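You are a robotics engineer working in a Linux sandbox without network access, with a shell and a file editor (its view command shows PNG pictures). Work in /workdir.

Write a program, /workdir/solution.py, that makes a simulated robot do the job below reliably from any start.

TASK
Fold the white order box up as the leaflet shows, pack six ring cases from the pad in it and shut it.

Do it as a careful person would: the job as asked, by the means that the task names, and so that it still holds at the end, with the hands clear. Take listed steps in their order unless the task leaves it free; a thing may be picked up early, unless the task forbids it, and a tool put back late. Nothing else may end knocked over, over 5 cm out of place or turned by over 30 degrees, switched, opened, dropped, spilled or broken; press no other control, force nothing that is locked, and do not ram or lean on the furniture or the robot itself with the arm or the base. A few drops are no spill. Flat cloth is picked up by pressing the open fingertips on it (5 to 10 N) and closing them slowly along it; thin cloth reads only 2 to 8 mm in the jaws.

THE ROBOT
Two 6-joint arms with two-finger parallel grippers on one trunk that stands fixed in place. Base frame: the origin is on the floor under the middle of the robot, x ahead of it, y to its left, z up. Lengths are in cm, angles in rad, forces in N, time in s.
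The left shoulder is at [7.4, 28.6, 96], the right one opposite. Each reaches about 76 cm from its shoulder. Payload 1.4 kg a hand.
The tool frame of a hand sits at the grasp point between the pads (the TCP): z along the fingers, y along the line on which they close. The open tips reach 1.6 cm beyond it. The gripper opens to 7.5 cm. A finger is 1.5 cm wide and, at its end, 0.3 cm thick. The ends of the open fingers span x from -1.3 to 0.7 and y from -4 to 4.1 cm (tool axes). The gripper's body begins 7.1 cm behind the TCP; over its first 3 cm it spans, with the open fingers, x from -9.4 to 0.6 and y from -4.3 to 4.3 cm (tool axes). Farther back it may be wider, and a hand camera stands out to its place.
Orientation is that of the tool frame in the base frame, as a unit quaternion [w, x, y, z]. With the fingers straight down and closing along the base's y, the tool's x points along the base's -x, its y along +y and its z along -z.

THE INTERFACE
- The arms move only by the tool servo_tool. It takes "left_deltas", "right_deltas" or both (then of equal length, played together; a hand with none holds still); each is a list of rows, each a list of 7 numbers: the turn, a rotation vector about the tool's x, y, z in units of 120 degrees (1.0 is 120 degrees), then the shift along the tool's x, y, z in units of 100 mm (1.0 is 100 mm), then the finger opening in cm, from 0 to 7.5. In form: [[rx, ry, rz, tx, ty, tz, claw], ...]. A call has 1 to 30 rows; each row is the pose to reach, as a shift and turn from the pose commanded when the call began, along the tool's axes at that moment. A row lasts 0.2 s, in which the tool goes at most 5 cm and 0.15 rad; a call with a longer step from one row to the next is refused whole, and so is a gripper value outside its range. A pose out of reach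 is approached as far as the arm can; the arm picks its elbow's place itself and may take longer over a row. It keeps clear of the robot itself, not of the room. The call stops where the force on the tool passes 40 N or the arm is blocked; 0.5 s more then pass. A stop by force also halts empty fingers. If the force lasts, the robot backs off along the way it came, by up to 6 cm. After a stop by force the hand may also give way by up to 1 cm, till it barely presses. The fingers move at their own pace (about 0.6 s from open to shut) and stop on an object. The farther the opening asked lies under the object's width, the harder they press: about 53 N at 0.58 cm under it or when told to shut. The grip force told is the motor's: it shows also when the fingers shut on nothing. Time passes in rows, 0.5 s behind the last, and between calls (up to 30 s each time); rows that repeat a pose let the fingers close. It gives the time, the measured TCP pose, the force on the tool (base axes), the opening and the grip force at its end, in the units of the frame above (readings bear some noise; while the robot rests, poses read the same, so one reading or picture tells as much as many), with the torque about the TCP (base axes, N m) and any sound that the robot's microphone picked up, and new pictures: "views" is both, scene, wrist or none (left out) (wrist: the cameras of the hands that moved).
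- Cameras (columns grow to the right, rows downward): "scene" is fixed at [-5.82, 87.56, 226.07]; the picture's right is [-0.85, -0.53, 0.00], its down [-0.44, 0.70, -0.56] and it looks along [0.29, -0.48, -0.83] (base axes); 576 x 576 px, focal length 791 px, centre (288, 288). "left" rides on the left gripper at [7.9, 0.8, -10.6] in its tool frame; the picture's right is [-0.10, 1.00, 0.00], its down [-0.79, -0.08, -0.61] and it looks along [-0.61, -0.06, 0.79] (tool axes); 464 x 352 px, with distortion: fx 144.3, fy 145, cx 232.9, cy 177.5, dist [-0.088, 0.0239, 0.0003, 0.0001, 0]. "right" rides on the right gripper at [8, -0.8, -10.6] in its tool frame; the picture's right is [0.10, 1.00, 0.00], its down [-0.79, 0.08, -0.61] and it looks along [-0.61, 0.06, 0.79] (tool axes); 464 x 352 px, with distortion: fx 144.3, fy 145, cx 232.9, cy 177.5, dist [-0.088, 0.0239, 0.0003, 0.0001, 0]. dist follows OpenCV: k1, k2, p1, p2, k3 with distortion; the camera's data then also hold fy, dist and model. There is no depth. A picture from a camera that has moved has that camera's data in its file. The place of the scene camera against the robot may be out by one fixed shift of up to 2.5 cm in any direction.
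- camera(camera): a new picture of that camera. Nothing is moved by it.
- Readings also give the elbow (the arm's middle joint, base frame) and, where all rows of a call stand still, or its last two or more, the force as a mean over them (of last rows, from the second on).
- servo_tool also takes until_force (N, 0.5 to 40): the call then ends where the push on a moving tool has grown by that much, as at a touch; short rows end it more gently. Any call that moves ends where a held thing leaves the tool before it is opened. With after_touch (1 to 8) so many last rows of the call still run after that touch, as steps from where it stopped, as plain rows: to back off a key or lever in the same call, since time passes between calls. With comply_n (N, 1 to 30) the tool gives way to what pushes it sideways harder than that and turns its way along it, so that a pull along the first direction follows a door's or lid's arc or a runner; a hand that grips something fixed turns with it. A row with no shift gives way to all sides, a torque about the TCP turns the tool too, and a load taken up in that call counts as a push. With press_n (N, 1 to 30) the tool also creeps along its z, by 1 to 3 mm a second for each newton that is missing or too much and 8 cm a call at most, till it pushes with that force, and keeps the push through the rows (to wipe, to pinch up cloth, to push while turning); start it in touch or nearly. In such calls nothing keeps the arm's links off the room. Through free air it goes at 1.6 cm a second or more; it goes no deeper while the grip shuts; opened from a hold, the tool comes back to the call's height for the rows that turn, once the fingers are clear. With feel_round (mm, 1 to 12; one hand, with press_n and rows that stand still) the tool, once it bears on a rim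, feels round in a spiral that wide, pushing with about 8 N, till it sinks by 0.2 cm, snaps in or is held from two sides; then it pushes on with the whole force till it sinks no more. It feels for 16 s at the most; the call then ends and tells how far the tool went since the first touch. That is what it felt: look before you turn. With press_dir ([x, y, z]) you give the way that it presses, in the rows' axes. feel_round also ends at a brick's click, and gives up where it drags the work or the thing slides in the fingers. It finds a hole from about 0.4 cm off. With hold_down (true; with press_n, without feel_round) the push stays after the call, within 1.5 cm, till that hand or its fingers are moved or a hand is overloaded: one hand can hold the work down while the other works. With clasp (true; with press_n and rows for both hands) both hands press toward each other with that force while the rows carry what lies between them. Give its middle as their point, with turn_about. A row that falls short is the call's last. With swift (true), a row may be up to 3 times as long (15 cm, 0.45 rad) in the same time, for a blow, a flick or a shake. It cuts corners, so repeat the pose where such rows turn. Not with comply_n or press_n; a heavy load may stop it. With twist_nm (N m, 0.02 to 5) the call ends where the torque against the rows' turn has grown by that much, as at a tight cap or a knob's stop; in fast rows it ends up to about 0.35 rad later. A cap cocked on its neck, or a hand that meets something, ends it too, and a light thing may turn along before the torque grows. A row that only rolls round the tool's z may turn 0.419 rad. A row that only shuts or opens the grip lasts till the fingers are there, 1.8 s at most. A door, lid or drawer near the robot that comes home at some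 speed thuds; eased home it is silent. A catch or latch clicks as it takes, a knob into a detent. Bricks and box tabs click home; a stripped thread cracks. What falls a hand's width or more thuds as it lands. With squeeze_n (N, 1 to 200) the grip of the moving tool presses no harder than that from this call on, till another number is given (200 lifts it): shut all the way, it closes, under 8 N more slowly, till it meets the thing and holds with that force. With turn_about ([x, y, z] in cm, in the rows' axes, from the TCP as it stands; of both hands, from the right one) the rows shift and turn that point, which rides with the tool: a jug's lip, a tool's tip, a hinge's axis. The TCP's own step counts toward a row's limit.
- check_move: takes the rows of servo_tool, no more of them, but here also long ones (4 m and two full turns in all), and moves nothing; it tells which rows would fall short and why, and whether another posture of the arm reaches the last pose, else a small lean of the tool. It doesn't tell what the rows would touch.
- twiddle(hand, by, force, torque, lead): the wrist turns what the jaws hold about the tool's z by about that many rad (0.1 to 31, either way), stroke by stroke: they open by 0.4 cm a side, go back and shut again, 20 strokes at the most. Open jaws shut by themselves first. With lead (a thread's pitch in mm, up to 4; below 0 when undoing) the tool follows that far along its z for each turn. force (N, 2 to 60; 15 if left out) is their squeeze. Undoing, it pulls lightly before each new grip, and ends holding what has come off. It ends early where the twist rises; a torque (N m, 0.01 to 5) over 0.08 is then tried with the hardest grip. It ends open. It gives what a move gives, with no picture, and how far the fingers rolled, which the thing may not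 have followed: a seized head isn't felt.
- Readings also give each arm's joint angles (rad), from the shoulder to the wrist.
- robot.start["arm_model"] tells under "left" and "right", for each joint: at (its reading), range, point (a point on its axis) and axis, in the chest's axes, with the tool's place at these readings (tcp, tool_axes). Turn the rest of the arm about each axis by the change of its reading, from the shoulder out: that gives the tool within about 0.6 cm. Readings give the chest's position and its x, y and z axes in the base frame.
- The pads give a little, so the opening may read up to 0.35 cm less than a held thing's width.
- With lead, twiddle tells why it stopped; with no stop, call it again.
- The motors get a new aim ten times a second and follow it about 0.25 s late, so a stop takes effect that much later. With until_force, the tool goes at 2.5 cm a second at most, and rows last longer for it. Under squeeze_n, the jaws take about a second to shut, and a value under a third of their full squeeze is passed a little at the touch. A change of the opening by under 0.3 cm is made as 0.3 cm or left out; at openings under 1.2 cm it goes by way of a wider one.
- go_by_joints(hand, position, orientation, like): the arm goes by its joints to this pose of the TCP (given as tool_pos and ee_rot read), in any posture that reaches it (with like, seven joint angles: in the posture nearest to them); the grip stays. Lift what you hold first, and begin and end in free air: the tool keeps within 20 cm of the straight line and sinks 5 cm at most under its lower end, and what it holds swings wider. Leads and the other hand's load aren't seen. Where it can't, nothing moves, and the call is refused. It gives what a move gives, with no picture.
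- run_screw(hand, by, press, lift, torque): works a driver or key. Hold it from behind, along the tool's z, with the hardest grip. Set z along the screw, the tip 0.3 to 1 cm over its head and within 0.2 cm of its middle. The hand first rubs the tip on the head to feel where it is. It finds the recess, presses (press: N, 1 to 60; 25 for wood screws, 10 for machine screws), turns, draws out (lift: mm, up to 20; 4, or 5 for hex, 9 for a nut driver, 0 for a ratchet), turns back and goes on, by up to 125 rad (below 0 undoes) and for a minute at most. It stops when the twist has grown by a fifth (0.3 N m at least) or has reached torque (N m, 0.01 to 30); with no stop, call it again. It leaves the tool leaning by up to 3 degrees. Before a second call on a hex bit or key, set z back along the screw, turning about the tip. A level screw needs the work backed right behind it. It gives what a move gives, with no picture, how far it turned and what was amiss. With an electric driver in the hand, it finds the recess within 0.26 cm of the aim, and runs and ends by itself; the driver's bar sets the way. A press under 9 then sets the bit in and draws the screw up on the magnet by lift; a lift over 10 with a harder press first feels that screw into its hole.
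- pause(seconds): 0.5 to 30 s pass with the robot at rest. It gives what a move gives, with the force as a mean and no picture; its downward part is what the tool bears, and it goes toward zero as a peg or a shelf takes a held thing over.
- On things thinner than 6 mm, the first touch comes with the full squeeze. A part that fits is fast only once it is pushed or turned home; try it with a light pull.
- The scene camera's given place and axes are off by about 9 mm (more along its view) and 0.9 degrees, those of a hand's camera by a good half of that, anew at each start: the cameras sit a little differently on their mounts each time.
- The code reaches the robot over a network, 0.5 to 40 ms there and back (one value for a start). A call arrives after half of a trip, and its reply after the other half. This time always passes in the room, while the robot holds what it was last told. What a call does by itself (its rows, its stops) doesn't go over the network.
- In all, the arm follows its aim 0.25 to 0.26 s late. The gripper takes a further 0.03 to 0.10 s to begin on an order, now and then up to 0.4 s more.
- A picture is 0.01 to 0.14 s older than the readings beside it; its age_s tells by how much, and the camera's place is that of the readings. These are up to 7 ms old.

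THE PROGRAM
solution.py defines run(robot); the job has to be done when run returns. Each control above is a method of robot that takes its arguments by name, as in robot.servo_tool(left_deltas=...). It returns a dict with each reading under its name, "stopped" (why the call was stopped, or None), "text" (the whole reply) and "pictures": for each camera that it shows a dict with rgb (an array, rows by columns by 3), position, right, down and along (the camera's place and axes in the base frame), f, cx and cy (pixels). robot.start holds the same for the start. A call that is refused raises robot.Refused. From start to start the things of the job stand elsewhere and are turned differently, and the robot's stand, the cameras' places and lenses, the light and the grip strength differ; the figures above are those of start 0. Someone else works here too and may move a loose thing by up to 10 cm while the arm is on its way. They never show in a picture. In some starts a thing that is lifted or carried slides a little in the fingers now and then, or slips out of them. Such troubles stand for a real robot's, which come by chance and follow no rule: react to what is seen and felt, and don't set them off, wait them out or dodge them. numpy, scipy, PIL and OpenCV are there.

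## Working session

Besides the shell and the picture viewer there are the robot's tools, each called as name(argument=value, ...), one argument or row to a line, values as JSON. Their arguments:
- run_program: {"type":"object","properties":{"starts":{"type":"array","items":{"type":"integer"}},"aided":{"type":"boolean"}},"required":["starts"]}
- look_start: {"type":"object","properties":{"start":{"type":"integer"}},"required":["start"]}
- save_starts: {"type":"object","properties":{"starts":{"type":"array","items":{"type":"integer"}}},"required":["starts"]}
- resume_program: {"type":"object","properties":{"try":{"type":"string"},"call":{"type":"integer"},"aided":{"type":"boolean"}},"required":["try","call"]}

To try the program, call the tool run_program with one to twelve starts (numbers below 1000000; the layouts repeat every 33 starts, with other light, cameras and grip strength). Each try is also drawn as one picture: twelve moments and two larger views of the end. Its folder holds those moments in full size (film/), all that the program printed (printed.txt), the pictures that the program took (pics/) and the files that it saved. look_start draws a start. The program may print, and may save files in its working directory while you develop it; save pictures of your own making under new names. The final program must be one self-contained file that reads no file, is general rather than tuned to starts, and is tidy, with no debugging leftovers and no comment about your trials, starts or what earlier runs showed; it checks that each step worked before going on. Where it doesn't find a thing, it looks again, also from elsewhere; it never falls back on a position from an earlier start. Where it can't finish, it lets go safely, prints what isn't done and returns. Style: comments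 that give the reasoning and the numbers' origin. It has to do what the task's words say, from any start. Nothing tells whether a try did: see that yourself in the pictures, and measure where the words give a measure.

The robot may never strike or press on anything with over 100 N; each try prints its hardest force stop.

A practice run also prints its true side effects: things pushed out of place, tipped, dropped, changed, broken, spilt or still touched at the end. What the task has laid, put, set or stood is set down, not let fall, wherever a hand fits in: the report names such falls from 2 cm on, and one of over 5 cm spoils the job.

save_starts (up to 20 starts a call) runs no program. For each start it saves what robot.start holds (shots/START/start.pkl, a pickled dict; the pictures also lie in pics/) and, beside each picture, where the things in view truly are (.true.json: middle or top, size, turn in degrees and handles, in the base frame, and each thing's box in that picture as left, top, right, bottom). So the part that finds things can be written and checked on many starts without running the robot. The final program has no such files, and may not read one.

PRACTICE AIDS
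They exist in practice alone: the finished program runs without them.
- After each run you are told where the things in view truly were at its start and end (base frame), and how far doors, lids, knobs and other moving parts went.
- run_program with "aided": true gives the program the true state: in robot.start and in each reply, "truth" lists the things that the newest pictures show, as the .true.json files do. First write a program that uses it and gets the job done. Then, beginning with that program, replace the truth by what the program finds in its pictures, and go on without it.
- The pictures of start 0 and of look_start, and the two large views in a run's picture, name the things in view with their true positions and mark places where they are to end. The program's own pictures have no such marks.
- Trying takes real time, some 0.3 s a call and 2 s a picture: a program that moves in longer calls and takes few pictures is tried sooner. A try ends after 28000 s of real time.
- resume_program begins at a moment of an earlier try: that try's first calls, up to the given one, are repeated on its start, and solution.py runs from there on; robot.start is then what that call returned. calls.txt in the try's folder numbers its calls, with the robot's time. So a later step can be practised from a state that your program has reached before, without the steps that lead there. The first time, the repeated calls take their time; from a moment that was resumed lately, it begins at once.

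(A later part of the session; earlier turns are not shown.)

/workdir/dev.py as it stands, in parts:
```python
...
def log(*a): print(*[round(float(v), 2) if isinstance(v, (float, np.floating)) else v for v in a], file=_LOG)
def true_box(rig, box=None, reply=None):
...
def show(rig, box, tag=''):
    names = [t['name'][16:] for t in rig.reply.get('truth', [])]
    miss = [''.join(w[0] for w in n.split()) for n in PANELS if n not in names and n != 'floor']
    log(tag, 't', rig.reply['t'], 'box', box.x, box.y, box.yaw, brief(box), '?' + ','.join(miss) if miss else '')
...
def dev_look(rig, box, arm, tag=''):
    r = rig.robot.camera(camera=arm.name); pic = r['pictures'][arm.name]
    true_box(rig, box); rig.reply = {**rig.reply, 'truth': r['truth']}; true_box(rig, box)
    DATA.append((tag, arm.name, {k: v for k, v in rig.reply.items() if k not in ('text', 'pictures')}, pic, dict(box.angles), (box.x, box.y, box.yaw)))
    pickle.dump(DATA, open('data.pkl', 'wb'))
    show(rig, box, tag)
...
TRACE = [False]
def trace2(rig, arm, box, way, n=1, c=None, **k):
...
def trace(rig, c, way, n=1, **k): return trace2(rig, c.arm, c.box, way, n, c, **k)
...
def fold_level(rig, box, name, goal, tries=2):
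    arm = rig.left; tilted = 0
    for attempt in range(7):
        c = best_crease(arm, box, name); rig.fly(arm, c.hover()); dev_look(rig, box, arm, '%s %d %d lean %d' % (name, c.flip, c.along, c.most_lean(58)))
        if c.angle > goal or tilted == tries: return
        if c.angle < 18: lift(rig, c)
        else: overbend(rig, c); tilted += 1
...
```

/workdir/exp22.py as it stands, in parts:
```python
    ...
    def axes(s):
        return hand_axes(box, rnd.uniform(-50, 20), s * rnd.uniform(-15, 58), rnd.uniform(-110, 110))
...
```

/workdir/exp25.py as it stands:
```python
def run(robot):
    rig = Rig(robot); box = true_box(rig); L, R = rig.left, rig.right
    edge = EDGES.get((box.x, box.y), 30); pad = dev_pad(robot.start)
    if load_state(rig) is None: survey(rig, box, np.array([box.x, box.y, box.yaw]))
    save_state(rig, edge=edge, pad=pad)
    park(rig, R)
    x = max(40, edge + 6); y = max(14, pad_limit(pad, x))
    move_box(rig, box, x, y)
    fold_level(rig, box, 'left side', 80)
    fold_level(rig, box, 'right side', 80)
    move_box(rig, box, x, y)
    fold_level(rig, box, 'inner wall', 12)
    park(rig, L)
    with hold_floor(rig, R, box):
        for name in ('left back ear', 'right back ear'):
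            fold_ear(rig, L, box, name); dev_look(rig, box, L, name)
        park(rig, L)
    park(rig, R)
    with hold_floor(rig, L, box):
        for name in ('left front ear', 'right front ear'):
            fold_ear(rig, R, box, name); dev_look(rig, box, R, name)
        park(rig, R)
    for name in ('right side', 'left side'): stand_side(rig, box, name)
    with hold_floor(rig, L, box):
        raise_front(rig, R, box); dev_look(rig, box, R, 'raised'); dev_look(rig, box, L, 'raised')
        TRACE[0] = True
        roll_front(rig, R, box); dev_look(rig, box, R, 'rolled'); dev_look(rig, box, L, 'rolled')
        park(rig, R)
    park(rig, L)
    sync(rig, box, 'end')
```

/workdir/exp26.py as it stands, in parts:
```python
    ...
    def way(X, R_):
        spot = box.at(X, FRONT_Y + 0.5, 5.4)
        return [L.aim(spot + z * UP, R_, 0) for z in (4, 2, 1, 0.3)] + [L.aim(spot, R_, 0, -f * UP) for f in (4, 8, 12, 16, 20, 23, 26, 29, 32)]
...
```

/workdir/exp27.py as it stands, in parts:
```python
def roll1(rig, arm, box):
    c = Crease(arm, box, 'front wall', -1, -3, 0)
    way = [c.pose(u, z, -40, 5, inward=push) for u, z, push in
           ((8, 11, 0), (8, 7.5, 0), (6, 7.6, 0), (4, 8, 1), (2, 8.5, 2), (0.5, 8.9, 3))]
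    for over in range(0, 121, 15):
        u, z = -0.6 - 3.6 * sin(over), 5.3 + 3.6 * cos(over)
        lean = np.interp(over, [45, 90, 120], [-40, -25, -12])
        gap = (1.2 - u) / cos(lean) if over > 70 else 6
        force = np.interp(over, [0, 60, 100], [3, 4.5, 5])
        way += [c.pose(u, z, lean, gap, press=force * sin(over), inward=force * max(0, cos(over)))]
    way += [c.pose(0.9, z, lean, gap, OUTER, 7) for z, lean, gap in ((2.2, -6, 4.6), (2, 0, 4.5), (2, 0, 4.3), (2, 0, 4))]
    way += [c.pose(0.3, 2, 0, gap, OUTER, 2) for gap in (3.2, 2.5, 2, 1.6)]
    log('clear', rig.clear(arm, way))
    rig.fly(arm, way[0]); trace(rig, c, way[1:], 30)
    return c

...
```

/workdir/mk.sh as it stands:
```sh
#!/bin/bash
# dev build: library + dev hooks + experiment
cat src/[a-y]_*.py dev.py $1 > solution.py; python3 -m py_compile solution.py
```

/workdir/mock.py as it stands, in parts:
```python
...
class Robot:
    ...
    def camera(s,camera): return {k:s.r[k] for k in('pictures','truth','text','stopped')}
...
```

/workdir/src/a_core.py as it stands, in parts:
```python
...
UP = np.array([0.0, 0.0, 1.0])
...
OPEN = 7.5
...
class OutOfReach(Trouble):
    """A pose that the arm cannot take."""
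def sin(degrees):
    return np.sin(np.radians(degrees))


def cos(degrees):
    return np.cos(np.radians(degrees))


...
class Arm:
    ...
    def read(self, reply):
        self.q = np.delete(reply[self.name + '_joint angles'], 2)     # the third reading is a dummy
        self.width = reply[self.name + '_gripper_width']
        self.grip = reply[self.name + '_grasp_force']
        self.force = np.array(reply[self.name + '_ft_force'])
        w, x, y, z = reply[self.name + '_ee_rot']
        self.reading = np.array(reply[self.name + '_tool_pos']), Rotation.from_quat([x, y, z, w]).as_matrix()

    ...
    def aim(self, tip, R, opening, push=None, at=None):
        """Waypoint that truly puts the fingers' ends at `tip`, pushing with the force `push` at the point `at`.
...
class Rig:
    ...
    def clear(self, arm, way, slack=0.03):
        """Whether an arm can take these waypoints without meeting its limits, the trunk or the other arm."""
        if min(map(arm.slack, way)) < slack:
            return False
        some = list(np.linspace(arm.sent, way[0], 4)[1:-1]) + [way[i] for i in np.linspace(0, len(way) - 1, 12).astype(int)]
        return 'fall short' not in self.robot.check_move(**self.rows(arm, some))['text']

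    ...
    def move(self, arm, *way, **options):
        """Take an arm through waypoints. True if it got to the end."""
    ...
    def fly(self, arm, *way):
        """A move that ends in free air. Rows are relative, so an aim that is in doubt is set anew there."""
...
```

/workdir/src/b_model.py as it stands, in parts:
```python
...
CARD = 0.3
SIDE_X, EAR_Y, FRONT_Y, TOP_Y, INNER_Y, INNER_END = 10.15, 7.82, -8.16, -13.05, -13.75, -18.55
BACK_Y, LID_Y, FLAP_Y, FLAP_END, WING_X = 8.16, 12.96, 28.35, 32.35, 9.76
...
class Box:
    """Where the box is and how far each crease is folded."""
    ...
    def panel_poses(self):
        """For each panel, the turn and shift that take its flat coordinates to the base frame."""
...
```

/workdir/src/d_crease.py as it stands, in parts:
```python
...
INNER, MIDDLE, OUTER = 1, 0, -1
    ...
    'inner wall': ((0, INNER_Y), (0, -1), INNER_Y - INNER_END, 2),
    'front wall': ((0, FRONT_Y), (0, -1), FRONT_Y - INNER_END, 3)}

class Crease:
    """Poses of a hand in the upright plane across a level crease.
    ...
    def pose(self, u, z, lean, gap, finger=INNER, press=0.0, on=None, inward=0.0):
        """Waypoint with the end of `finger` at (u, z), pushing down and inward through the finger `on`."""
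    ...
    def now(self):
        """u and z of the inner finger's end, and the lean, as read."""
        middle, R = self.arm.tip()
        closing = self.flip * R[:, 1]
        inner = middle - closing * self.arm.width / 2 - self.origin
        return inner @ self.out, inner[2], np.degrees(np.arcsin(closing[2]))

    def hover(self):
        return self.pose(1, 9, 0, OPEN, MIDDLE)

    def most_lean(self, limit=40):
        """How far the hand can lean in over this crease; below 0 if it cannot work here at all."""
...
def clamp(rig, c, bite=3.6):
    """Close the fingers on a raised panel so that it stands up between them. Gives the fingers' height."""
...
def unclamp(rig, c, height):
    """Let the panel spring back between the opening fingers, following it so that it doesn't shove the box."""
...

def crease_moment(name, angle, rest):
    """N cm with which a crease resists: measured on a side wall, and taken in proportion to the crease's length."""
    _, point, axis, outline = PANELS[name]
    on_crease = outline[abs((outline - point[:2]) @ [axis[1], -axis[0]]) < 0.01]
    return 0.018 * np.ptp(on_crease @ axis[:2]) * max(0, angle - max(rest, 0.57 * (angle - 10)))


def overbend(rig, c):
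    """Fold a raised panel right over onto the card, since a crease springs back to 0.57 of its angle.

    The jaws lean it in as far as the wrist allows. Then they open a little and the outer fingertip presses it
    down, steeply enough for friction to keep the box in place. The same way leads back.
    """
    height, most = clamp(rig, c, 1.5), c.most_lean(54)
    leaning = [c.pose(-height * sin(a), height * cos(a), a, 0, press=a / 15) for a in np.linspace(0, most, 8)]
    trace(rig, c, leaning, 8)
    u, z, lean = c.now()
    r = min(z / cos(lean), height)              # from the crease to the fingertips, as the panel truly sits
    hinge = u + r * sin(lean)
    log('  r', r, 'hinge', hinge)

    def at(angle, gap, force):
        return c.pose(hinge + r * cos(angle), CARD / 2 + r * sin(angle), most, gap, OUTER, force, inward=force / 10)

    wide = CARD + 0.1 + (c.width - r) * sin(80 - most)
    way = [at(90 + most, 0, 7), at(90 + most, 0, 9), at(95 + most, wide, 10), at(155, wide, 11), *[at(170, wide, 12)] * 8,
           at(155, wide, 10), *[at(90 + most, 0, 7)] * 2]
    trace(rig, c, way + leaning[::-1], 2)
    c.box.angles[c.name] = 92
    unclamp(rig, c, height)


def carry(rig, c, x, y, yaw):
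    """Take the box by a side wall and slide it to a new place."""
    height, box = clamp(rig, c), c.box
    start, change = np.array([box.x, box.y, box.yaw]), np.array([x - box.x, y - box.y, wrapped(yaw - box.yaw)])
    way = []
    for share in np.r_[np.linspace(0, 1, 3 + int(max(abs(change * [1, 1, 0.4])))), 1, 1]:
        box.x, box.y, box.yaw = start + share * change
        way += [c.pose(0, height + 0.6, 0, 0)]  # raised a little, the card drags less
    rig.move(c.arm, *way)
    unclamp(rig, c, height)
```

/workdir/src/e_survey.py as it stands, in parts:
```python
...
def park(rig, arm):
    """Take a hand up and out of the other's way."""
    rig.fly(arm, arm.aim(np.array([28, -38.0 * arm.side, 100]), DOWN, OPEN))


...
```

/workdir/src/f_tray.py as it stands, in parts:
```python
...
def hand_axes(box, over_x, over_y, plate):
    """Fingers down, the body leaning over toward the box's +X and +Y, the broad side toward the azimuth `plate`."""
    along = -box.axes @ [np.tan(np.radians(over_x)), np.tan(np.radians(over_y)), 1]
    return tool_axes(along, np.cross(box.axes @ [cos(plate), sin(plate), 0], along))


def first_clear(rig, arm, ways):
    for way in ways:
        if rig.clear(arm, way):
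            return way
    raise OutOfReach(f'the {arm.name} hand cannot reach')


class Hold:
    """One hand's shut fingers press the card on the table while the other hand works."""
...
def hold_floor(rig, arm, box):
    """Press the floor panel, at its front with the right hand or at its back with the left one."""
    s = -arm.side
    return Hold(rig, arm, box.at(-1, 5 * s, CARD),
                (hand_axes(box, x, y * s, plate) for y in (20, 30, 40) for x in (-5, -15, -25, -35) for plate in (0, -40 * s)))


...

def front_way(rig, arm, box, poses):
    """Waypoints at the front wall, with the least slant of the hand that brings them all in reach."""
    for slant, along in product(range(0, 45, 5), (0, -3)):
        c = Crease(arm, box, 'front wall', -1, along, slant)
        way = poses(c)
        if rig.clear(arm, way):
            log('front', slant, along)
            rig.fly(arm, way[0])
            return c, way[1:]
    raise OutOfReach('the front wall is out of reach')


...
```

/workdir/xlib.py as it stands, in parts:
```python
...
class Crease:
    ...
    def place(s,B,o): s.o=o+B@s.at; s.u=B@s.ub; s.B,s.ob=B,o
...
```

resume_program(
  try="runs/064_start11",
  call=109,
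  aided=true,
)

```text
start 11: the program crashed; ended at 265 s after 13 calls; force stops 1, the hardest at 40 N; side effects: order box is still touched; order box front is still touched; order box roll is still touched; order box inner is still touched; picture: runs/069_start11/film.png
truly, at the start (base frame, cm): white order box middle [46.7, 11.7, 75.1], turned 11.0 degrees; ring case middle [47.0, -24.7, 76.9], turned -17.0 degrees; white order box inside top [46.6, 11.8, 75.3], turned 11.0 degrees; ring case middle [44.4, -32.8, 76.9], turned -22.0 degrees; ring case middle [49.6, -16.6, 76.9], turned -14.0 degrees; ring case middle [42.0, -14.2, 76.9], turned -21.0 degrees; ring case middle [36.8, -30.4, 76.9], turned -15.0 degrees; ring case middle [39.4, -22.3, 76.9], turned -13.0 degrees; white order box left front ear middle [36.4, -1.3, 75.1], turned to -0.0 degrees (shut 90.0, open 0.0); white order box left side middle [34.3, 9.2, 75.1], turned to 0.0 degrees (shut 90.0, open 0.0); white order box left back ear middle [32.2, 19.6, 75.1], turned to 0.0 degrees (shut 90.0, open 0.0); white order box front wall middle [48.7, 1.3, 75.1], turned to -0.0 degrees (shut 90.0, open 0.0); white order box wall top middle [49.3, -1.5, 75.1], turned to 0.0 degrees (shut 90.0, open 0.0); white order box inner wall middle [49.8, -4.2, 75.1], turned to 0.0 degrees (shut 90.0, open 0.0); pad middle [43.2, -23.5, 75.3], turned -18.0 degrees; white order box back wall middle [44.6, 22.1, 75.1], turned to -0.0 degrees (shut 90.0, open 0.0)
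truly, at the end (base frame, cm): white order box middle [39.1, 14.7, 75.2], turned 0.0 degrees; ring case middle [47.0, -24.7, 76.9], turned -17.0 degrees; white order box inside top [39.1, 14.8, 75.3], turned 0.0 degrees; ring case middle [49.6, -16.6, 76.9], turned -14.0 degrees; ring case middle [42.0, -14.2, 76.9], turned -21.0 degrees; ring case middle [39.4, -22.3, 76.9], turned -13.0 degrees; white order box front wall middle [39.1, 6.5, 77.6], turned to 90.5 degrees (shut 90.0, open 0.0); white order box inner wall middle [39.1, 8.0, 78.7], turned to 135.7 degrees (shut 90.0, open 0.0); white order box left front ear middle [31.8, 6.8, 77.7], turned to 90.0 degrees (shut 90.0, open 0.0); white order box wall top middle [39.1, 6.6, 80.4], turned to 11.2 degrees (shut 90.0, open 0.0); white order box back wall middle [39.0, 25.3, 75.1], turned to 0.2 degrees (shut 90.0, open 0.0); white order box left back ear middle [31.5, 22.4, 77.7], turned to 89.6 degrees (shut 90.0, open 0.0); white order box right back ear middle [46.5, 22.9, 77.7], turned to 82.0 degrees (shut 90.0, open 0.0); white order box left side middle [28.8, 14.6, 77.6], turned to 88.1 degrees (shut 90.0, open 0.0); white order box right front ear middle [46.4, 6.9, 77.7], turned to 90.0 degrees (shut 90.0, open 0.0); white order box right side middle [49.3, 14.7, 77.6], turned to 88.2 degrees (shut 90.0, open 0.0)
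truly, parts that move: white order box left front ear turns from 90 (shut) to 0 (open) degrees: -0 at the start, -0 to 91.1 on the way, 90 at the end; white order box left side turns from 90 (shut) to 0 (open) degrees: 0 at the start, 0 to 88.1 on the way, 88.1 at the end; white order box left back ear turns from 90 (shut) to 0 (open) degrees: 0 at the start, 0 to 89.7 on the way, 89.6 at the end; white order box front wall turns from 90 (shut) to 0 (open) degrees: -0 at the start, -0 to 90.5 on the way, 90.5 at the end; white order box wall top turns from 90 (shut) to 0 (open) degrees: 0 at the start, 0 to 11.2 on the way, 11.2 at the end; white order box inner wall turns from 90 (shut) to 0 (open) degrees: 0 at the start, 0 to 136 on the way, 135.7 at the end; white order box back wall turns from 90 (shut) to 0 (open) degrees: -0 at the start, -0 to 0.2 on the way, 0.2 at the end; white order box right back ear turns from 90 (shut) to 0 (open) degrees: 82.1 at the start, 82 to 82.1 on the way, 82 at the end
Traceback (most recent call last):
  File "solution.py", line 959, in run
    trace(rig, c, [c.pose(0.2, 1, 0, 0.6, OUTER, 10)] * 2 + [c.pose(0.2, 1, a, 0.6, OUTER, 10) for a in (4, 4, 8, 8, 12, 12, 16, 16, 0, 0)], 2)
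    ~~~~~^^^^^^^^^^^^^^^^^^^^^^^^^^^^^^^^^^^^^^^^^^^^^^^^^^^^^^^^^^^^^^^^^^^^^^^^^^^^^^^^^^^^^^^^^^^^^^^^^^^^^^^^^^^^^^^^^^^^^^^^^^^^^^^^^^^^^^
  File "solution.py", line 888, in trace
    def trace(rig, c, way, n=1, **k): return trace2(rig, c.arm, c.box, way, n, c, **k)
                                             ~~~~~~^^^^^^^^^^^^^^^^^^^^^^^^^^^^^^^^^^^
  File "solution.py", line 881, in trace2
    ok = rig.move(arm, *way[i:i + (n if TRACE[0] else len(way))], **k)
  File "solution.py", line 204, in move
    raise OutOfReach(f'the {arm.name} hand cannot reach')
<run_path>.OutOfReach: the right hand cannot reach
```

```bash
cd /workdir; sed 's/?.*//' $(ls -d runs/* | tail -1)/log.txt | cut -c1-200
```

```text
state from /workdir/runs/064_start11/state.pkl
[ 1.7  1.5 22.3]
   resync right [0. 0. 0. 0. 0. 0.] [0. 0. 0. 0. 0. 0.] 250.8
[ 1.1 -0.5 21.9]
clear True
     [-3.7  1.6 -1.4] w 4.1 g 53.3 F [ 7. 12.  1.] fw=87 wt=3 iw=118 ls=85 lfe=89 rfe=89 mv [0. 0.] 0.0 
slide
     [-3.4  1.5 -0.5] w 4.03 g 50.2 F [ 3.  7. -5.] fw=87 wt=3 iw=120 ls=85 lfe=89 rfe=89 mv [-0.1 -0.2] -1.0 
     [-3.3  1.2 -0.6] w 4.03 g 47.9 F [0. 7. 5.] fw=87 wt=3 iw=120 ls=85 lfe=89 rfe=89 mv [-0.2 -0.2] -1.0 
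     [-3.3  1.  -0.9] w 3.96 g 44.2 F [ 2.  8. 11.] fw=87 wt=3 iw=122 ls=86 lfe=89 rs=86 rfe=89 mv [-0.2 -0.2] -1.0 
   STOP stopped in row 1 (right hand): the force on the tool passed its limit at 40 N (the readings are from after the stop); the commanded pose is now the measured one
     [-3.2  0.6 -0.8] w 3.53 g 54.0 F [2. 2. 1.] fw=88 wt=5 iw=128 ls=87 lfe=89 rs=87 rfe=89 mv [-0.2 -0.2] -1.0 
tilt
     [-3.   0.4 -0.6] w 3.53 g 52.9 F [1. 6. 8.] fw=88 wt=5 iw=129 ls=87 lfe=89 rs=87 rfe=89 mv [-0.2 -0.2] -1.0 
     [-2.4  0.4  1.7] w 2.92 g 50.5 F [-1. -1.  9.] fw=90 wt=10 iw=136 ls=88 rs=88 mv [-0.1 -0.2] -1.0 
     [-2.5  0.3  4.1] w 2.88 g 47.9 F [-4. -5.  8.] fw=90 wt=11 iw=136 ls=88 rs=88 mv [-0.1 -0.2] -1.0 
```

```bash
cd /workdir
python3 - <<'E'
s=open('exp27.py').read()
a=s.index("    for over in range(0, 121, 15):"); b=s.index("    log('clear'")
s=s[:a]+'''    way += [c.pose(u, z, lean, gap, press=press, inward=inward) for u, z, lean, gap, press, inward in (
        (-0.6, 8.9, -40, 6, 0, 3), (-1.6, 8.7, -40, 6, 1, 3), (-2.4, 8.3, -38, 6, 2, 2.5), (-3, 7.7, -33, 5.6, 3, 2), (-3.3, 6.8, -26, 5, 4.5, 1),
        (-3.3, 5.8, -18, 4.5, 5.5, 0), (-3.1, 4.8, -10, 3.9, 6, 0), (-2.8, 3.8, -4, 3.4, 7, 0), (-2.6, 2.8, 0, 3, 8, 0), (-2.6, 2.4, 0, 3, 8, 0), (-2.6, 2.4, 0, 3, 8, 0))]
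    way += [c.pose(0.3, 2.2, 0, gap, OUTER, 3) for gap in (2.5, 2, 1.6, 1.6)]
'''+s[b:]
s=s.replace("trace(rig, c, way[1:], 30)","rig.move(arm, *way[1:10]); trace(rig, c, way[10:], 3)").replace("(4, 4, 8, 8, 12, 12, 16, 16, 0, 0)","(3, 3, 6, 6, 9, 9, 0, 0)").replace("-1, -3, 0)","-1, -5, 10)")
open('exp27.py','w').write(s)
E
./mk.sh exp27.py
```

```text
(no output)
```

resume_program(
  try="runs/064_start11",
  call=109,
  aided=true,
)

```text
start 11: the program ran to its end; ended at 272 s after 21 calls; force stops 0; side effects: order box is still touched; order box front is still touched; order box inner is still touched; picture: runs/070_start11/film.png
truly, at the start (base frame, cm): white order box middle [46.7, 11.7, 75.1], turned 11.0 degrees; ring case middle [47.0, -24.7, 76.9], turned -17.0 degrees; white order box inside top [46.6, 11.8, 75.3], turned 11.0 degrees; ring case middle [44.4, -32.8, 76.9], turned -22.0 degrees; ring case middle [49.6, -16.6, 76.9], turned -14.0 degrees; ring case middle [42.0, -14.2, 76.9], turned -21.0 degrees; ring case middle [36.8, -30.4, 76.9], turned -15.0 degrees; ring case middle [39.4, -22.3, 76.9], turned -13.0 degrees; white order box left front ear middle [36.4, -1.3, 75.1], turned to -0.0 degrees (shut 90.0, open 0.0); white order box left side middle [34.3, 9.2, 75.1], turned to 0.0 degrees (shut 90.0, open 0.0); white order box left back ear middle [32.2, 19.6, 75.1], turned to 0.0 degrees (shut 90.0, open 0.0); white order box front wall middle [48.7, 1.3, 75.1], turned to -0.0 degrees (shut 90.0, open 0.0); white order box wall top middle [49.3, -1.5, 75.1], turned to 0.0 degrees (shut 90.0, open 0.0); white order box inner wall middle [49.8, -4.2, 75.1], turned to 0.0 degrees (shut 90.0, open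 0.0); pad middle [43.2, -23.5, 75.3], turned -18.0 degrees; white order box back wall middle [44.6, 22.1, 75.1], turned to -0.0 degrees (shut 90.0, open 0.0)
truly, at the end (base frame, cm): white order box middle [39.2, 14.9, 75.1], turned 1.0 degrees; ring case middle [47.0, -24.7, 76.9], turned -17.0 degrees; white order box inside top [39.2, 15.1, 75.3], turned 1.0 degrees; ring case middle [49.6, -16.6, 76.9], turned -14.0 degrees; ring case middle [42.0, -14.2, 76.9], turned -21.0 degrees; ring case middle [39.4, -22.3, 76.9], turned -13.0 degrees; white order box left front ear middle [32.0, 6.9, 77.7], turned to 89.4 degrees (shut 90.0, open 0.0); white order box back wall middle [39.0, 25.5, 75.2], turned to 0.1 degrees (shut 90.0, open 0.0); white order box inner wall middle [39.3, 8.3, 78.4], turned to 106.1 degrees (shut 90.0, open 0.0); white order box front wall middle [39.3, 6.7, 77.6], turned to 88.2 degrees (shut 90.0, open 0.0); white order box wall top middle [39.3, 6.8, 80.3], turned to 45.7 degrees (shut 90.0, open 0.0); white order box left back ear middle [31.5, 22.6, 77.7], turned to 89.6 degrees (shut 90.0, open 0.0); white order box left side middle [28.9, 14.7, 77.6], turned to 87.6 degrees (shut 90.0, open 0.0); white order box right back ear middle [46.5, 23.3, 77.7], turned to 82.1 degrees (shut 90.0, open 0.0); white order box right side middle [49.4, 15.1, 77.6], turned to 87.6 degrees (shut 90.0, open 0.0); white order box right front ear middle [46.7, 7.2, 77.7], turned to 89.4 degrees (shut 90.0, open 0.0)
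truly, parts that move: white order box left front ear turns from 90 (shut) to 0 (open) degrees: -0 at the start, -0 to 92.6 on the way, 89.4 at the end; white order box left side turns from 90 (shut) to 0 (open) degrees: 0 at the start, 0 to 87.9 on the way, 87.6 at the end; white order box left back ear turns from 90 (shut) to 0 (open) degrees: 0 at the start, 0 to 89.7 on the way, 89.6 at the end; white order box front wall turns from 90 (shut) to 0 (open) degrees: -0 at the start, -0 to 90.7 on the way, 88.2 at the end; white order box wall top turns from 90 (shut) to 0 (open) degrees: 0 at the start, 0 to 59.9 on the way, 45.7 at the end; white order box inner wall turns from 90 (shut) to 0 (open) degrees: 0 at the start, 0 to 125 on the way, 106.1 at the end; white order box back wall turns from 90 (shut) to 0 (open) degrees: -0 at the start, -0 to 0.3 on the way, 0.1 at the end; white order box right back ear turns from 90 (shut) to 0 (open) degrees: 82.1 at the start, 82.1 to 82.1 on the way, 82.1 at the end
```

```bash
cd /workdir; sed 's/?.*//' $(ls -d runs/* | tail -1)/log.txt | cut -c1-200
```

```text
state from /workdir/runs/064_start11/state.pkl
[ 1.7  1.5 22.3]
   resync right [0. 0. 0. 0. 0. 0.] [0. 0. 0. 0. 0. 0.] 250.8
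[ 1.1 -0.5 21.9]
clear True
     [ -3.2   4.3 -10.4] w 3.96 g 0.9 F [-2. -2.  4.] fw=90 wt=15 iw=107 mv [0. 0.] 0.0 
     [-2.8  3.6 -1.4] w 2.92 g 7.4 F [-2. -2. 11.] fw=90 wt=16 iw=117 mv [0. 0.] 0.0 
     [-2.1  3.6 -1.1] w 2.2 g 17.2 F [ 1. -0.  8.] fw=90 wt=25 iw=120 ls=85 mv [0. 0.] 0.0 
     [-1.7  3.6 -1.2] w 1.73 g 12.6 F [-0. -1.  9.] fw=90 wt=29 iw=124 ls=86 rs=86 mv [0. 0.] 0.0 
slide
     [-1.1  3.6 -0.6] w 1.22 g 30.2 F [-3. -3.  2.] fw=90 wt=39 iw=125 ls=87 rs=87 mv [0. 0.] 0.0 
     [-0.8  3.3 -0.5] w 1.04 g 23.8 F [ 1.  1. 10.] fw=90 wt=48 iw=124 ls=87 rs=87 mv [0. 0.] 0.0 
     [-0.8  3.2 -0.6] w 0.9 g 13.9 F [ 0. -1. 17.] fw=90 wt=55 iw=122 ls=88 rs=88 mv [0. 0.] 0.0 
     [-0.7  1.8 -0.1] w 0.94 g 17.1 F [-2.  1. 20.] fw=91 wt=57 iw=122 ls=88 rs=88 mv [0. 0.] 0.0 
     [-0.7  0.5 -0.2] w 0.94 g 16.5 F [ 1.  3. 18.] fw=90 wt=59 iw=120 ls=88 rs=88 mv [0. 0.] 0.0 
     [-0.7  0.3 -0. ] w 0.9 g 13.9 F [ 0. -0. 22.] fw=90 wt=60 iw=120 ls=88 rs=88 mv [0. 0.] 0.0 
tilt
     [-0.7  0.5 -0.2] w 0.9 g 21.2 F [-2. -2.  9.] fw=90 wt=60 iw=120 ls=88 rs=88 mv [0. 0.] 0.0 
     [-0.8  0.5  1.6] w 0.9 g 22.2 F [-2. -2.  9.] fw=90 wt=60 iw=120 ls=88 rs=88 mv [0. 0.] 0.0 
     [-0.8  0.5  3.8] w 0.94 g 25.2 F [-2. -4.  8.] fw=90 wt=60 iw=120 ls=88 rs=88 mv [0. 0.] 0.0 
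     [-0.9  0.6  6.6] w 1.12 g 33.5 F [ -4. -10.  10.] fw=91 wt=60 iw=120 ls=88 rs=88 mv [0. 0.] 0.0 
     [-0.7  0.6 -0.4] w 0.86 g 21.3 F [2. 2. 9.] fw=90 wt=60 iw=120 ls=88 rs=88 mv [0. 0.] 0.0 
     [-2.8  1.9 -1.1] w 3.02 g 1.3 F [-2. -1. -0.] fw=88 wt=46 iw=106 ls=88 lfe=89 rs=88 rfe=89 mv [0. 0.] 0.0 
```

```bash
cd /workdir
python3 - <<'E'
s=open('src/d_crease.py').read()
a=s.index("def crease_moment"); b=s.index("def carry")
s=s[:a]+'''def overbend(rig, c):
    """Fold a raised panel right over onto the card, since a crease springs back to 0.57 of its angle.

    The jaws lean it in as far as the wrist allows. Then they open a little and the outer fingertip presses it
    down, steeply enough for friction to keep the box in place. The same way leads back.
    """
    height, most = clamp(rig, c, 1.5), c.most_lean(54)
    leaning = [c.pose(-height * sin(a), height * cos(a), a, 0, press=a / 15) for a in np.linspace(0, most, 8)]
    trace(rig, c, leaning, 8)
    u, z, lean = c.now()
    r = min(z / cos(lean), height)              # from the crease to the fingertips, as the panel truly sits
    hinge = u + r * sin(lean)
    log('  r', r, 'hinge', hinge)

    def at(angle, lean, force):
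        gap = 0 if angle <= 90 + lean else CARD + 0.2 + (c.width - r) * sin(angle - 90 - lean)
        return c.pose(hinge + r * cos(angle), CARD / 2 + r * sin(angle), lean, gap, OUTER, force, inward=force / 10)

    way = [at(90 + most, most, 7), at(90 + most, most, 9), at(100 + most, most, 10), at(158, most, 11)]
    if 'side' in c.name:                        # its ears meet the card at 147 degrees
        flat = at(170, most, 12)
    else:                                       # upright, the inner finger is out of the panel's way
        way += [at(160, 0.7 * most, 11), at(165, 0.45 * most, 12), at(171, 0.2 * most, 12)]
        flat = at(179, 0.1 * most, 14)
    trace(rig, c, way + [flat] * 8 + way[::-1] + leaning[::-1], 3)
    c.box.angles[c.name] = 92
    unclamp(rig, c, height)


'''+s[b:]
s=s.replace("""    'front wall': ((0, FRONT_Y), (0, -1), FRONT_Y - INNER_END, 3)}""","""    'front wall': ((0, FRONT_Y), (0, -1), FRONT_Y - INNER_END, 3),
    'back wall': ((0, BACK_Y), (0, 1), FLAP_Y - BACK_Y, 3)}""")
open('src/d_crease.py','w').write(s)
s=open('src/f_tray.py').read()
a=s.index("def front_way")
s=s[:a]+'''def front_way(rig, arm, box, poses, places):
    """Waypoints at the front wall, for the first of the hand's places and slants that has them all in reach."""
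    for along, slant in places:
        c = Crease(arm, box, 'front wall', -1, along, slant)
        way = poses(c)
        if rig.clear(arm, way):
            log('front', along, slant)
            rig.fly(arm, way[0])
            return c, way[1:]
    raise OutOfReach('the front wall is out of reach')


def raise_front(rig, arm, box):
    """Lift the free edge of the front strip on the outer pad and carry it up to the ears."""
    def poses(c):
        L = c.width

        def at(u, z, press=0.0, inward=0.0):
            return c.pose(u, z, -35, 4, OUTER, press, None, inward)

        way = [at(L + 1.5, z) for z in (10, 5, 2.5, 1.2, 0.5, 0.3)] + [at(u, 0.3) for u in (L + 0.5, L - 0.5)]
        way += [at(r * cos(a), 0.3 + r * sin(a), -2 * cos(a), 1.5 + 1.5 * sin(a))
                for a, r in zip(np.linspace(0, 105, 16), np.linspace(L - 1.2, 8, 16))]
        return way + [way[-1]] * 8 + [at(u, z) for u, z in ((0, 8), (2, 8), (4, 8), (6, 8), (8, 12))]

    c, way = front_way(rig, arm, box, poses, ((along, slant) for slant in range(0, 45, 5) for along in (0, -3)))
    return trace(rig, c, way, 30)


def roll_front(rig, arm, box):
    """Turn the inner wall over and down with the inner fingertip and pinch it to the front wall.

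    The fingertip has to stay on the wall's face: were the wall's end to get onto the pad, it would jam there.
    The hand slants toward the robot to leave the other one room on the wall's top.
    """
    def poses(c):
        way = [c.pose(u, z, lean, gap, press=press, inward=inward) for u, z, lean, gap, press, inward in (
            (8, 11, -40, 5, 0, 0), (8, 7.5, -40, 5, 0, 0), (6, 7.6, -40, 5, 0, 0), (4, 8, -40, 5, 0, 1),
            (2, 8.5, -40, 5, 0, 2), (0.5, 8.9, -40, 5, 0, 3), (-0.6, 8.9, -40, 6, 0, 3), (-1.6, 8.7, -40, 6, 1, 3),
            (-2.4, 8.3, -38, 6, 2, 2.5), (-3, 7.7, -33, 5.6, 3, 2), (-3.3, 6.8, -26, 5, 4.5, 1),
            (-3.3, 5.8, -18, 4.6, 5.5, 0), (-3.1, 4.8, -10, 4, 6, 0), (-2.8, 3.8, -4, 3.5, 7, 0),
            *[(-2.6, 2.4, 0, 3.1, 9, 0)] * 3)]
        return way + [c.pose(0.3, 2, 0, gap, OUTER, press) for gap, press in
                      ((2.6, 11), (2.2, 12), (1.8, 12), (1.8, 12), (1.8, 4), (1, 2), (1, 2))]

    c, way = front_way(rig, arm, box, poses, ((-7, 20), (-5, 20), (-4, 25), (-7, 30), (-3, 30), (-5, 35), (-3, 20)))
    trace(rig, c, way, 30)
    return c


def press_tabs(rig, arm, c):
    """Press on the pinched wall's top until its tabs click into the floor, which takes about 20 N."""
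    box = c.box
    Y = FRONT_Y - c.now()[0] - 0.3              # the ridge is next to the pinching hand's inner finger

    def way(X, over_x, over_y):
        spot, R = box.at(X, Y, 5.4), hand_axes(box, over_x, over_y, 60)
        return ([arm.aim(spot + z * UP, R, 0) for z in (4, 2, 1, 0.3)] +
                [arm.aim(spot, R, 0, -f * UP) for f in (4, 10, 16, 21, 25, 28)])

    rig.fly(arm, arm.aim(box.at(7, 3, 11), hand_axes(box, 10, 10, 60), 0))
    down = first_clear(rig, arm, (way(X, 10, over_y) for over_y in (0, 10, 20) for X in (5, 7, 8.5)))
    rig.fly(arm, down[0])
    rig.move(arm, *down[1:])
    clicked = 'click' in rig.reply['text']
    rig.fly(arm, *down[-3::-2], down[0], arm.aim(box.at(7, 3, 12), hand_axes(box, 10, 10, 60), 0))
    return clicked


def let_go_front(rig, c):
    rig.fly(c.arm, *[c.pose(u, z, lean, gap, OUTER) for u, z, lean, gap in
                     ((0.5, 2.5, 0, 2), (1, 3, 0, 3.5), (1.5, 5, -10, 6), (3, 9, -20, OPEN), (5, 13, -20, OPEN))])
'''
open('src/f_tray.py','w').write(s)
open('src/g_lid.py','w').write('''

# ----------------------------------------------------------------------------------------------- lid

def hold_front(rig, arm, box):
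    """Press on the front wall's top, leaning out of the lid's way."""
    return Hold(rig, arm, box.at(-2, FRONT_Y + 0.1, 5.2),
                (hand_axes(box, x, -35, plate) for x in (0, -10, -20, -30) for plate in (-30, 0)))


def start_lid(rig, arm, box):
    """Take the lid by its flap and lift its end off the table."""
    c = Crease(arm, box, 'lid flap', 1)
    rig.fly(arm, c.hover())
    height, way = clamp(rig, c, 2.5), []
    for angle in np.linspace(0, 60, 10):
        R, t = Box(box.x, box.y, box.yaw, {'back wall': 0.6 * angle, 'lid': 0.4 * angle}).panel_poses()['lid']
        hinge, lean = R @ [0, FLAP_Y, CARD / 2] + t - c.origin, min(angle, c.most_lean(45))
        u, z = hinge @ c.out - height * sin(lean), hinge[2] + height * cos(lean)
        way += [c.pose(u, z, lean, 0)]
    rig.move(arm, *way, *[way[-1]] * 6, *way[::-1][:4])
    u, z, lean = c.now()
    rig.fly(arm, c.pose(u, z, lean, 4, MIDDLE), c.pose(u - 2, z + 6, lean, 4, MIDDLE), c.pose(u, z + 10, 0, 4, MIDDLE))


def on_lid(arm, box, back, lid, d, lean, push=0.0, off=0.0, forward=0.0):
    """Waypoint with the shut fingertips on the lid's outside, d from its crease, for these angles of the creases."""
    R, t = Box(box.x, box.y, box.yaw, {'back wall': back, 'lid': lid}).panel_poses()['lid']
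    return arm.aim(R @ [0, LID_Y + d, -0.2 - off] + t, hand_axes(box, -5, lean, 0), 0,
                   R[:, 2] * push - box.axes[:, 1] * forward)


def stand_lid(arm, box):
    """Waypoints that get behind the lid's end, swing it upright and slide down it, so that the back wall comes up."""
    back, lid = box.angles['back wall'], box.angles['lid']
    below = on_lid(arm, box, back, lid, 18, 45, off=1.5)
    tip, R = arm.tip(below)
    way = [arm.aim(tip + [0, 3, 10], R, 0), below, on_lid(arm, box, back, lid, 15.5, 45, off=1.5)]
    way += [on_lid(arm, box, b, l, 13, 45, 0.8) for b, l in np.linspace([back, lid], [max(back, 55), max(lid, 30)], 8)]
    return way + [on_lid(arm, box, b, l, d, 45, push) for b, l, d, push in
                  ((63, 30, 11, 1), (72, 28, 8, 1.3), (81, 25, 5.5, 1.8), (90, 22, 3.5, 2.5))]


def raise_back(rig, arm, box):
    way = stand_lid(arm, box)
    rig.fly(arm, way[0])
    trace2(rig, arm, box, way[1:] + [on_lid(arm, box, 91, 10, 0.5, 45, 4)] * 6, 3)
    rig.fly(arm, *[on_lid(arm, box, b, 15, d, 50) for b, d in ((75, 4), (60, 9), (50, 14), (40, 19), (40, 23))])


def shut_lid(rig, arm, box):
    """Push the lid over close to its crease: that keeps the back wall up, so that the wings pass the ears."""
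    way = stand_lid(arm, box)
    rig.fly(arm, way[0])
    way += [on_lid(arm, box, b, l, d, lean, push, forward=forward) for b, l, d, lean, push, forward in (
        (90, 30, 3.5, 42, 2.5, 0.5), (90, 40, 3.5, 38, 3, 0.5), (90, 50, 3.5, 34, 3.3, 0.5), (90, 60, 3.7, 30, 3.5, 0),
        (86, 72, 4, 26, 3.7, -0.5), (84, 80, 4, 23, 4, -1), (84, 88, 4, 20, 5, -1), (86, 92, 4, 20, 6, 0),
        (90, 90, 4, 20, 8, 2), (90, 90, 5, 20, 10, 3), (90, 90, 6, 20, 12, 3.5), (90, 90, 7, 20, 15, 4))]
    rig.move(arm, *way[1:-13])
    trace2(rig, arm, box, way[-13:], 1)
''')
s=open('dev.py').read()
s+='''def scene_look(rig, box, tag=''):
    r = rig.robot.camera(camera='scene'); rig.reply = {**rig.reply, 'truth': r['truth']}; true_box(rig, box); show(rig, box, tag)
'''
open('dev.py','w').write(s)
s=open('exp25.py').read()
a=s.index("    with hold_floor(rig, L, box):\n        raise_front")
s=s[:a]+'''    with hold_floor(rig, L, box):
        raise_front(rig, R, box); dev_look(rig, box, R, 'raised')
        c = roll_front(rig, R, box); log('pinch', c.now(), R.width, R.grip)
    log('clicked', press_tabs(rig, L, c)); let_go_front(rig, c); dev_look(rig, box, R, 'front')
    park(rig, R)
    TRACE[0] = True
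    for name in ('right lid wing', 'left lid wing', 'lid flap'):
        fold_level(rig, box, name, 92); TRACE[0] = False
    with hold_front(rig, R, box):
        start_lid(rig, L, box); dev_look(rig, box, L, 'started')
        TRACE[0] = True
        raise_back(rig, L, box); dev_look(rig, box, L, 'back up')
        shut_lid(rig, L, box); dev_look(rig, box, R, 'shut')
    park(rig, R)
    tip, Rm = L.tip(); rig.fly(L, L.aim(tip, Rm, 0), L.aim(tip + 12 * UP, Rm, 0)); dev_look(rig, box, L, 'end')
    park(rig, L)
'''
s=s.replace("x = max(40, edge + 6)","x = max(41, edge + 8)")
open('exp28.py','w').write(s)
E
./mk.sh exp28.py; V=1 POSE=41,14,0,85 python3 mock.py 11; tail -5 tmp/mock/log.txt
```

```text
  lift g 0.1 -1.97 -7.3
lid flap 1 0 lean 58 t 451.7 box 41.0 14.0 0.0 ls=85 rs=85 ?l,lf,llw,rs,rfe,rbe,rlw
  lift g 0.1 -1.97 -7.3
lid flap 1 0 lean 58 t 460.7 box 41.0 14.0 0.0 ls=85 rs=85 ?l,lf,llw,rs,rfe,rbe,rlw
  lift g 0.1 -1.97 -7.3Traceback (most recent call last):
  File "/workdir/mock.py", line 50, in <module>
    R=Robot(i); S.run(R); print(i,'calls',R.calls,'t',R.r['t'])
                ~~~~~^^^
  File "/workdir/solution.py", line 1050, in run
    start_lid(rig, L, box); dev_look(rig, box, L, 'started')
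    ~~~~~~~~~^^^^^^^^^^^^^
  File "/workdir/solution.py", line 877, in start_lid
    rig.fly(arm, c.pose(u, z, lean, 4, MIDDLE), c.pose(u - 2, z + 6, lean, 4, MIDDLE), c.pose(u, z + 10, 0, 4, MIDDLE))
    ~~~~~~~^^^^^^^^^^^^^^^^^^^^^^^^^^^^^^^^^^^^^^^^^^^^^^^^^^^^^^^^^^^^^^^^^^^^^^^^^^^^^^^^^^^^^^^^^^^^^^^^^^^^^^^^^^^^
  File "/workdir/solution.py", line 233, in fly
    self.move(arm, *way)
    ~~~~~~~~~^^^^^^^^^^^
  File "/workdir/solution.py", line 204, in move
    raise OutOfReach(f'the {arm.name} hand cannot reach')
sol.OutOfReach: the left hand cannot reach
```

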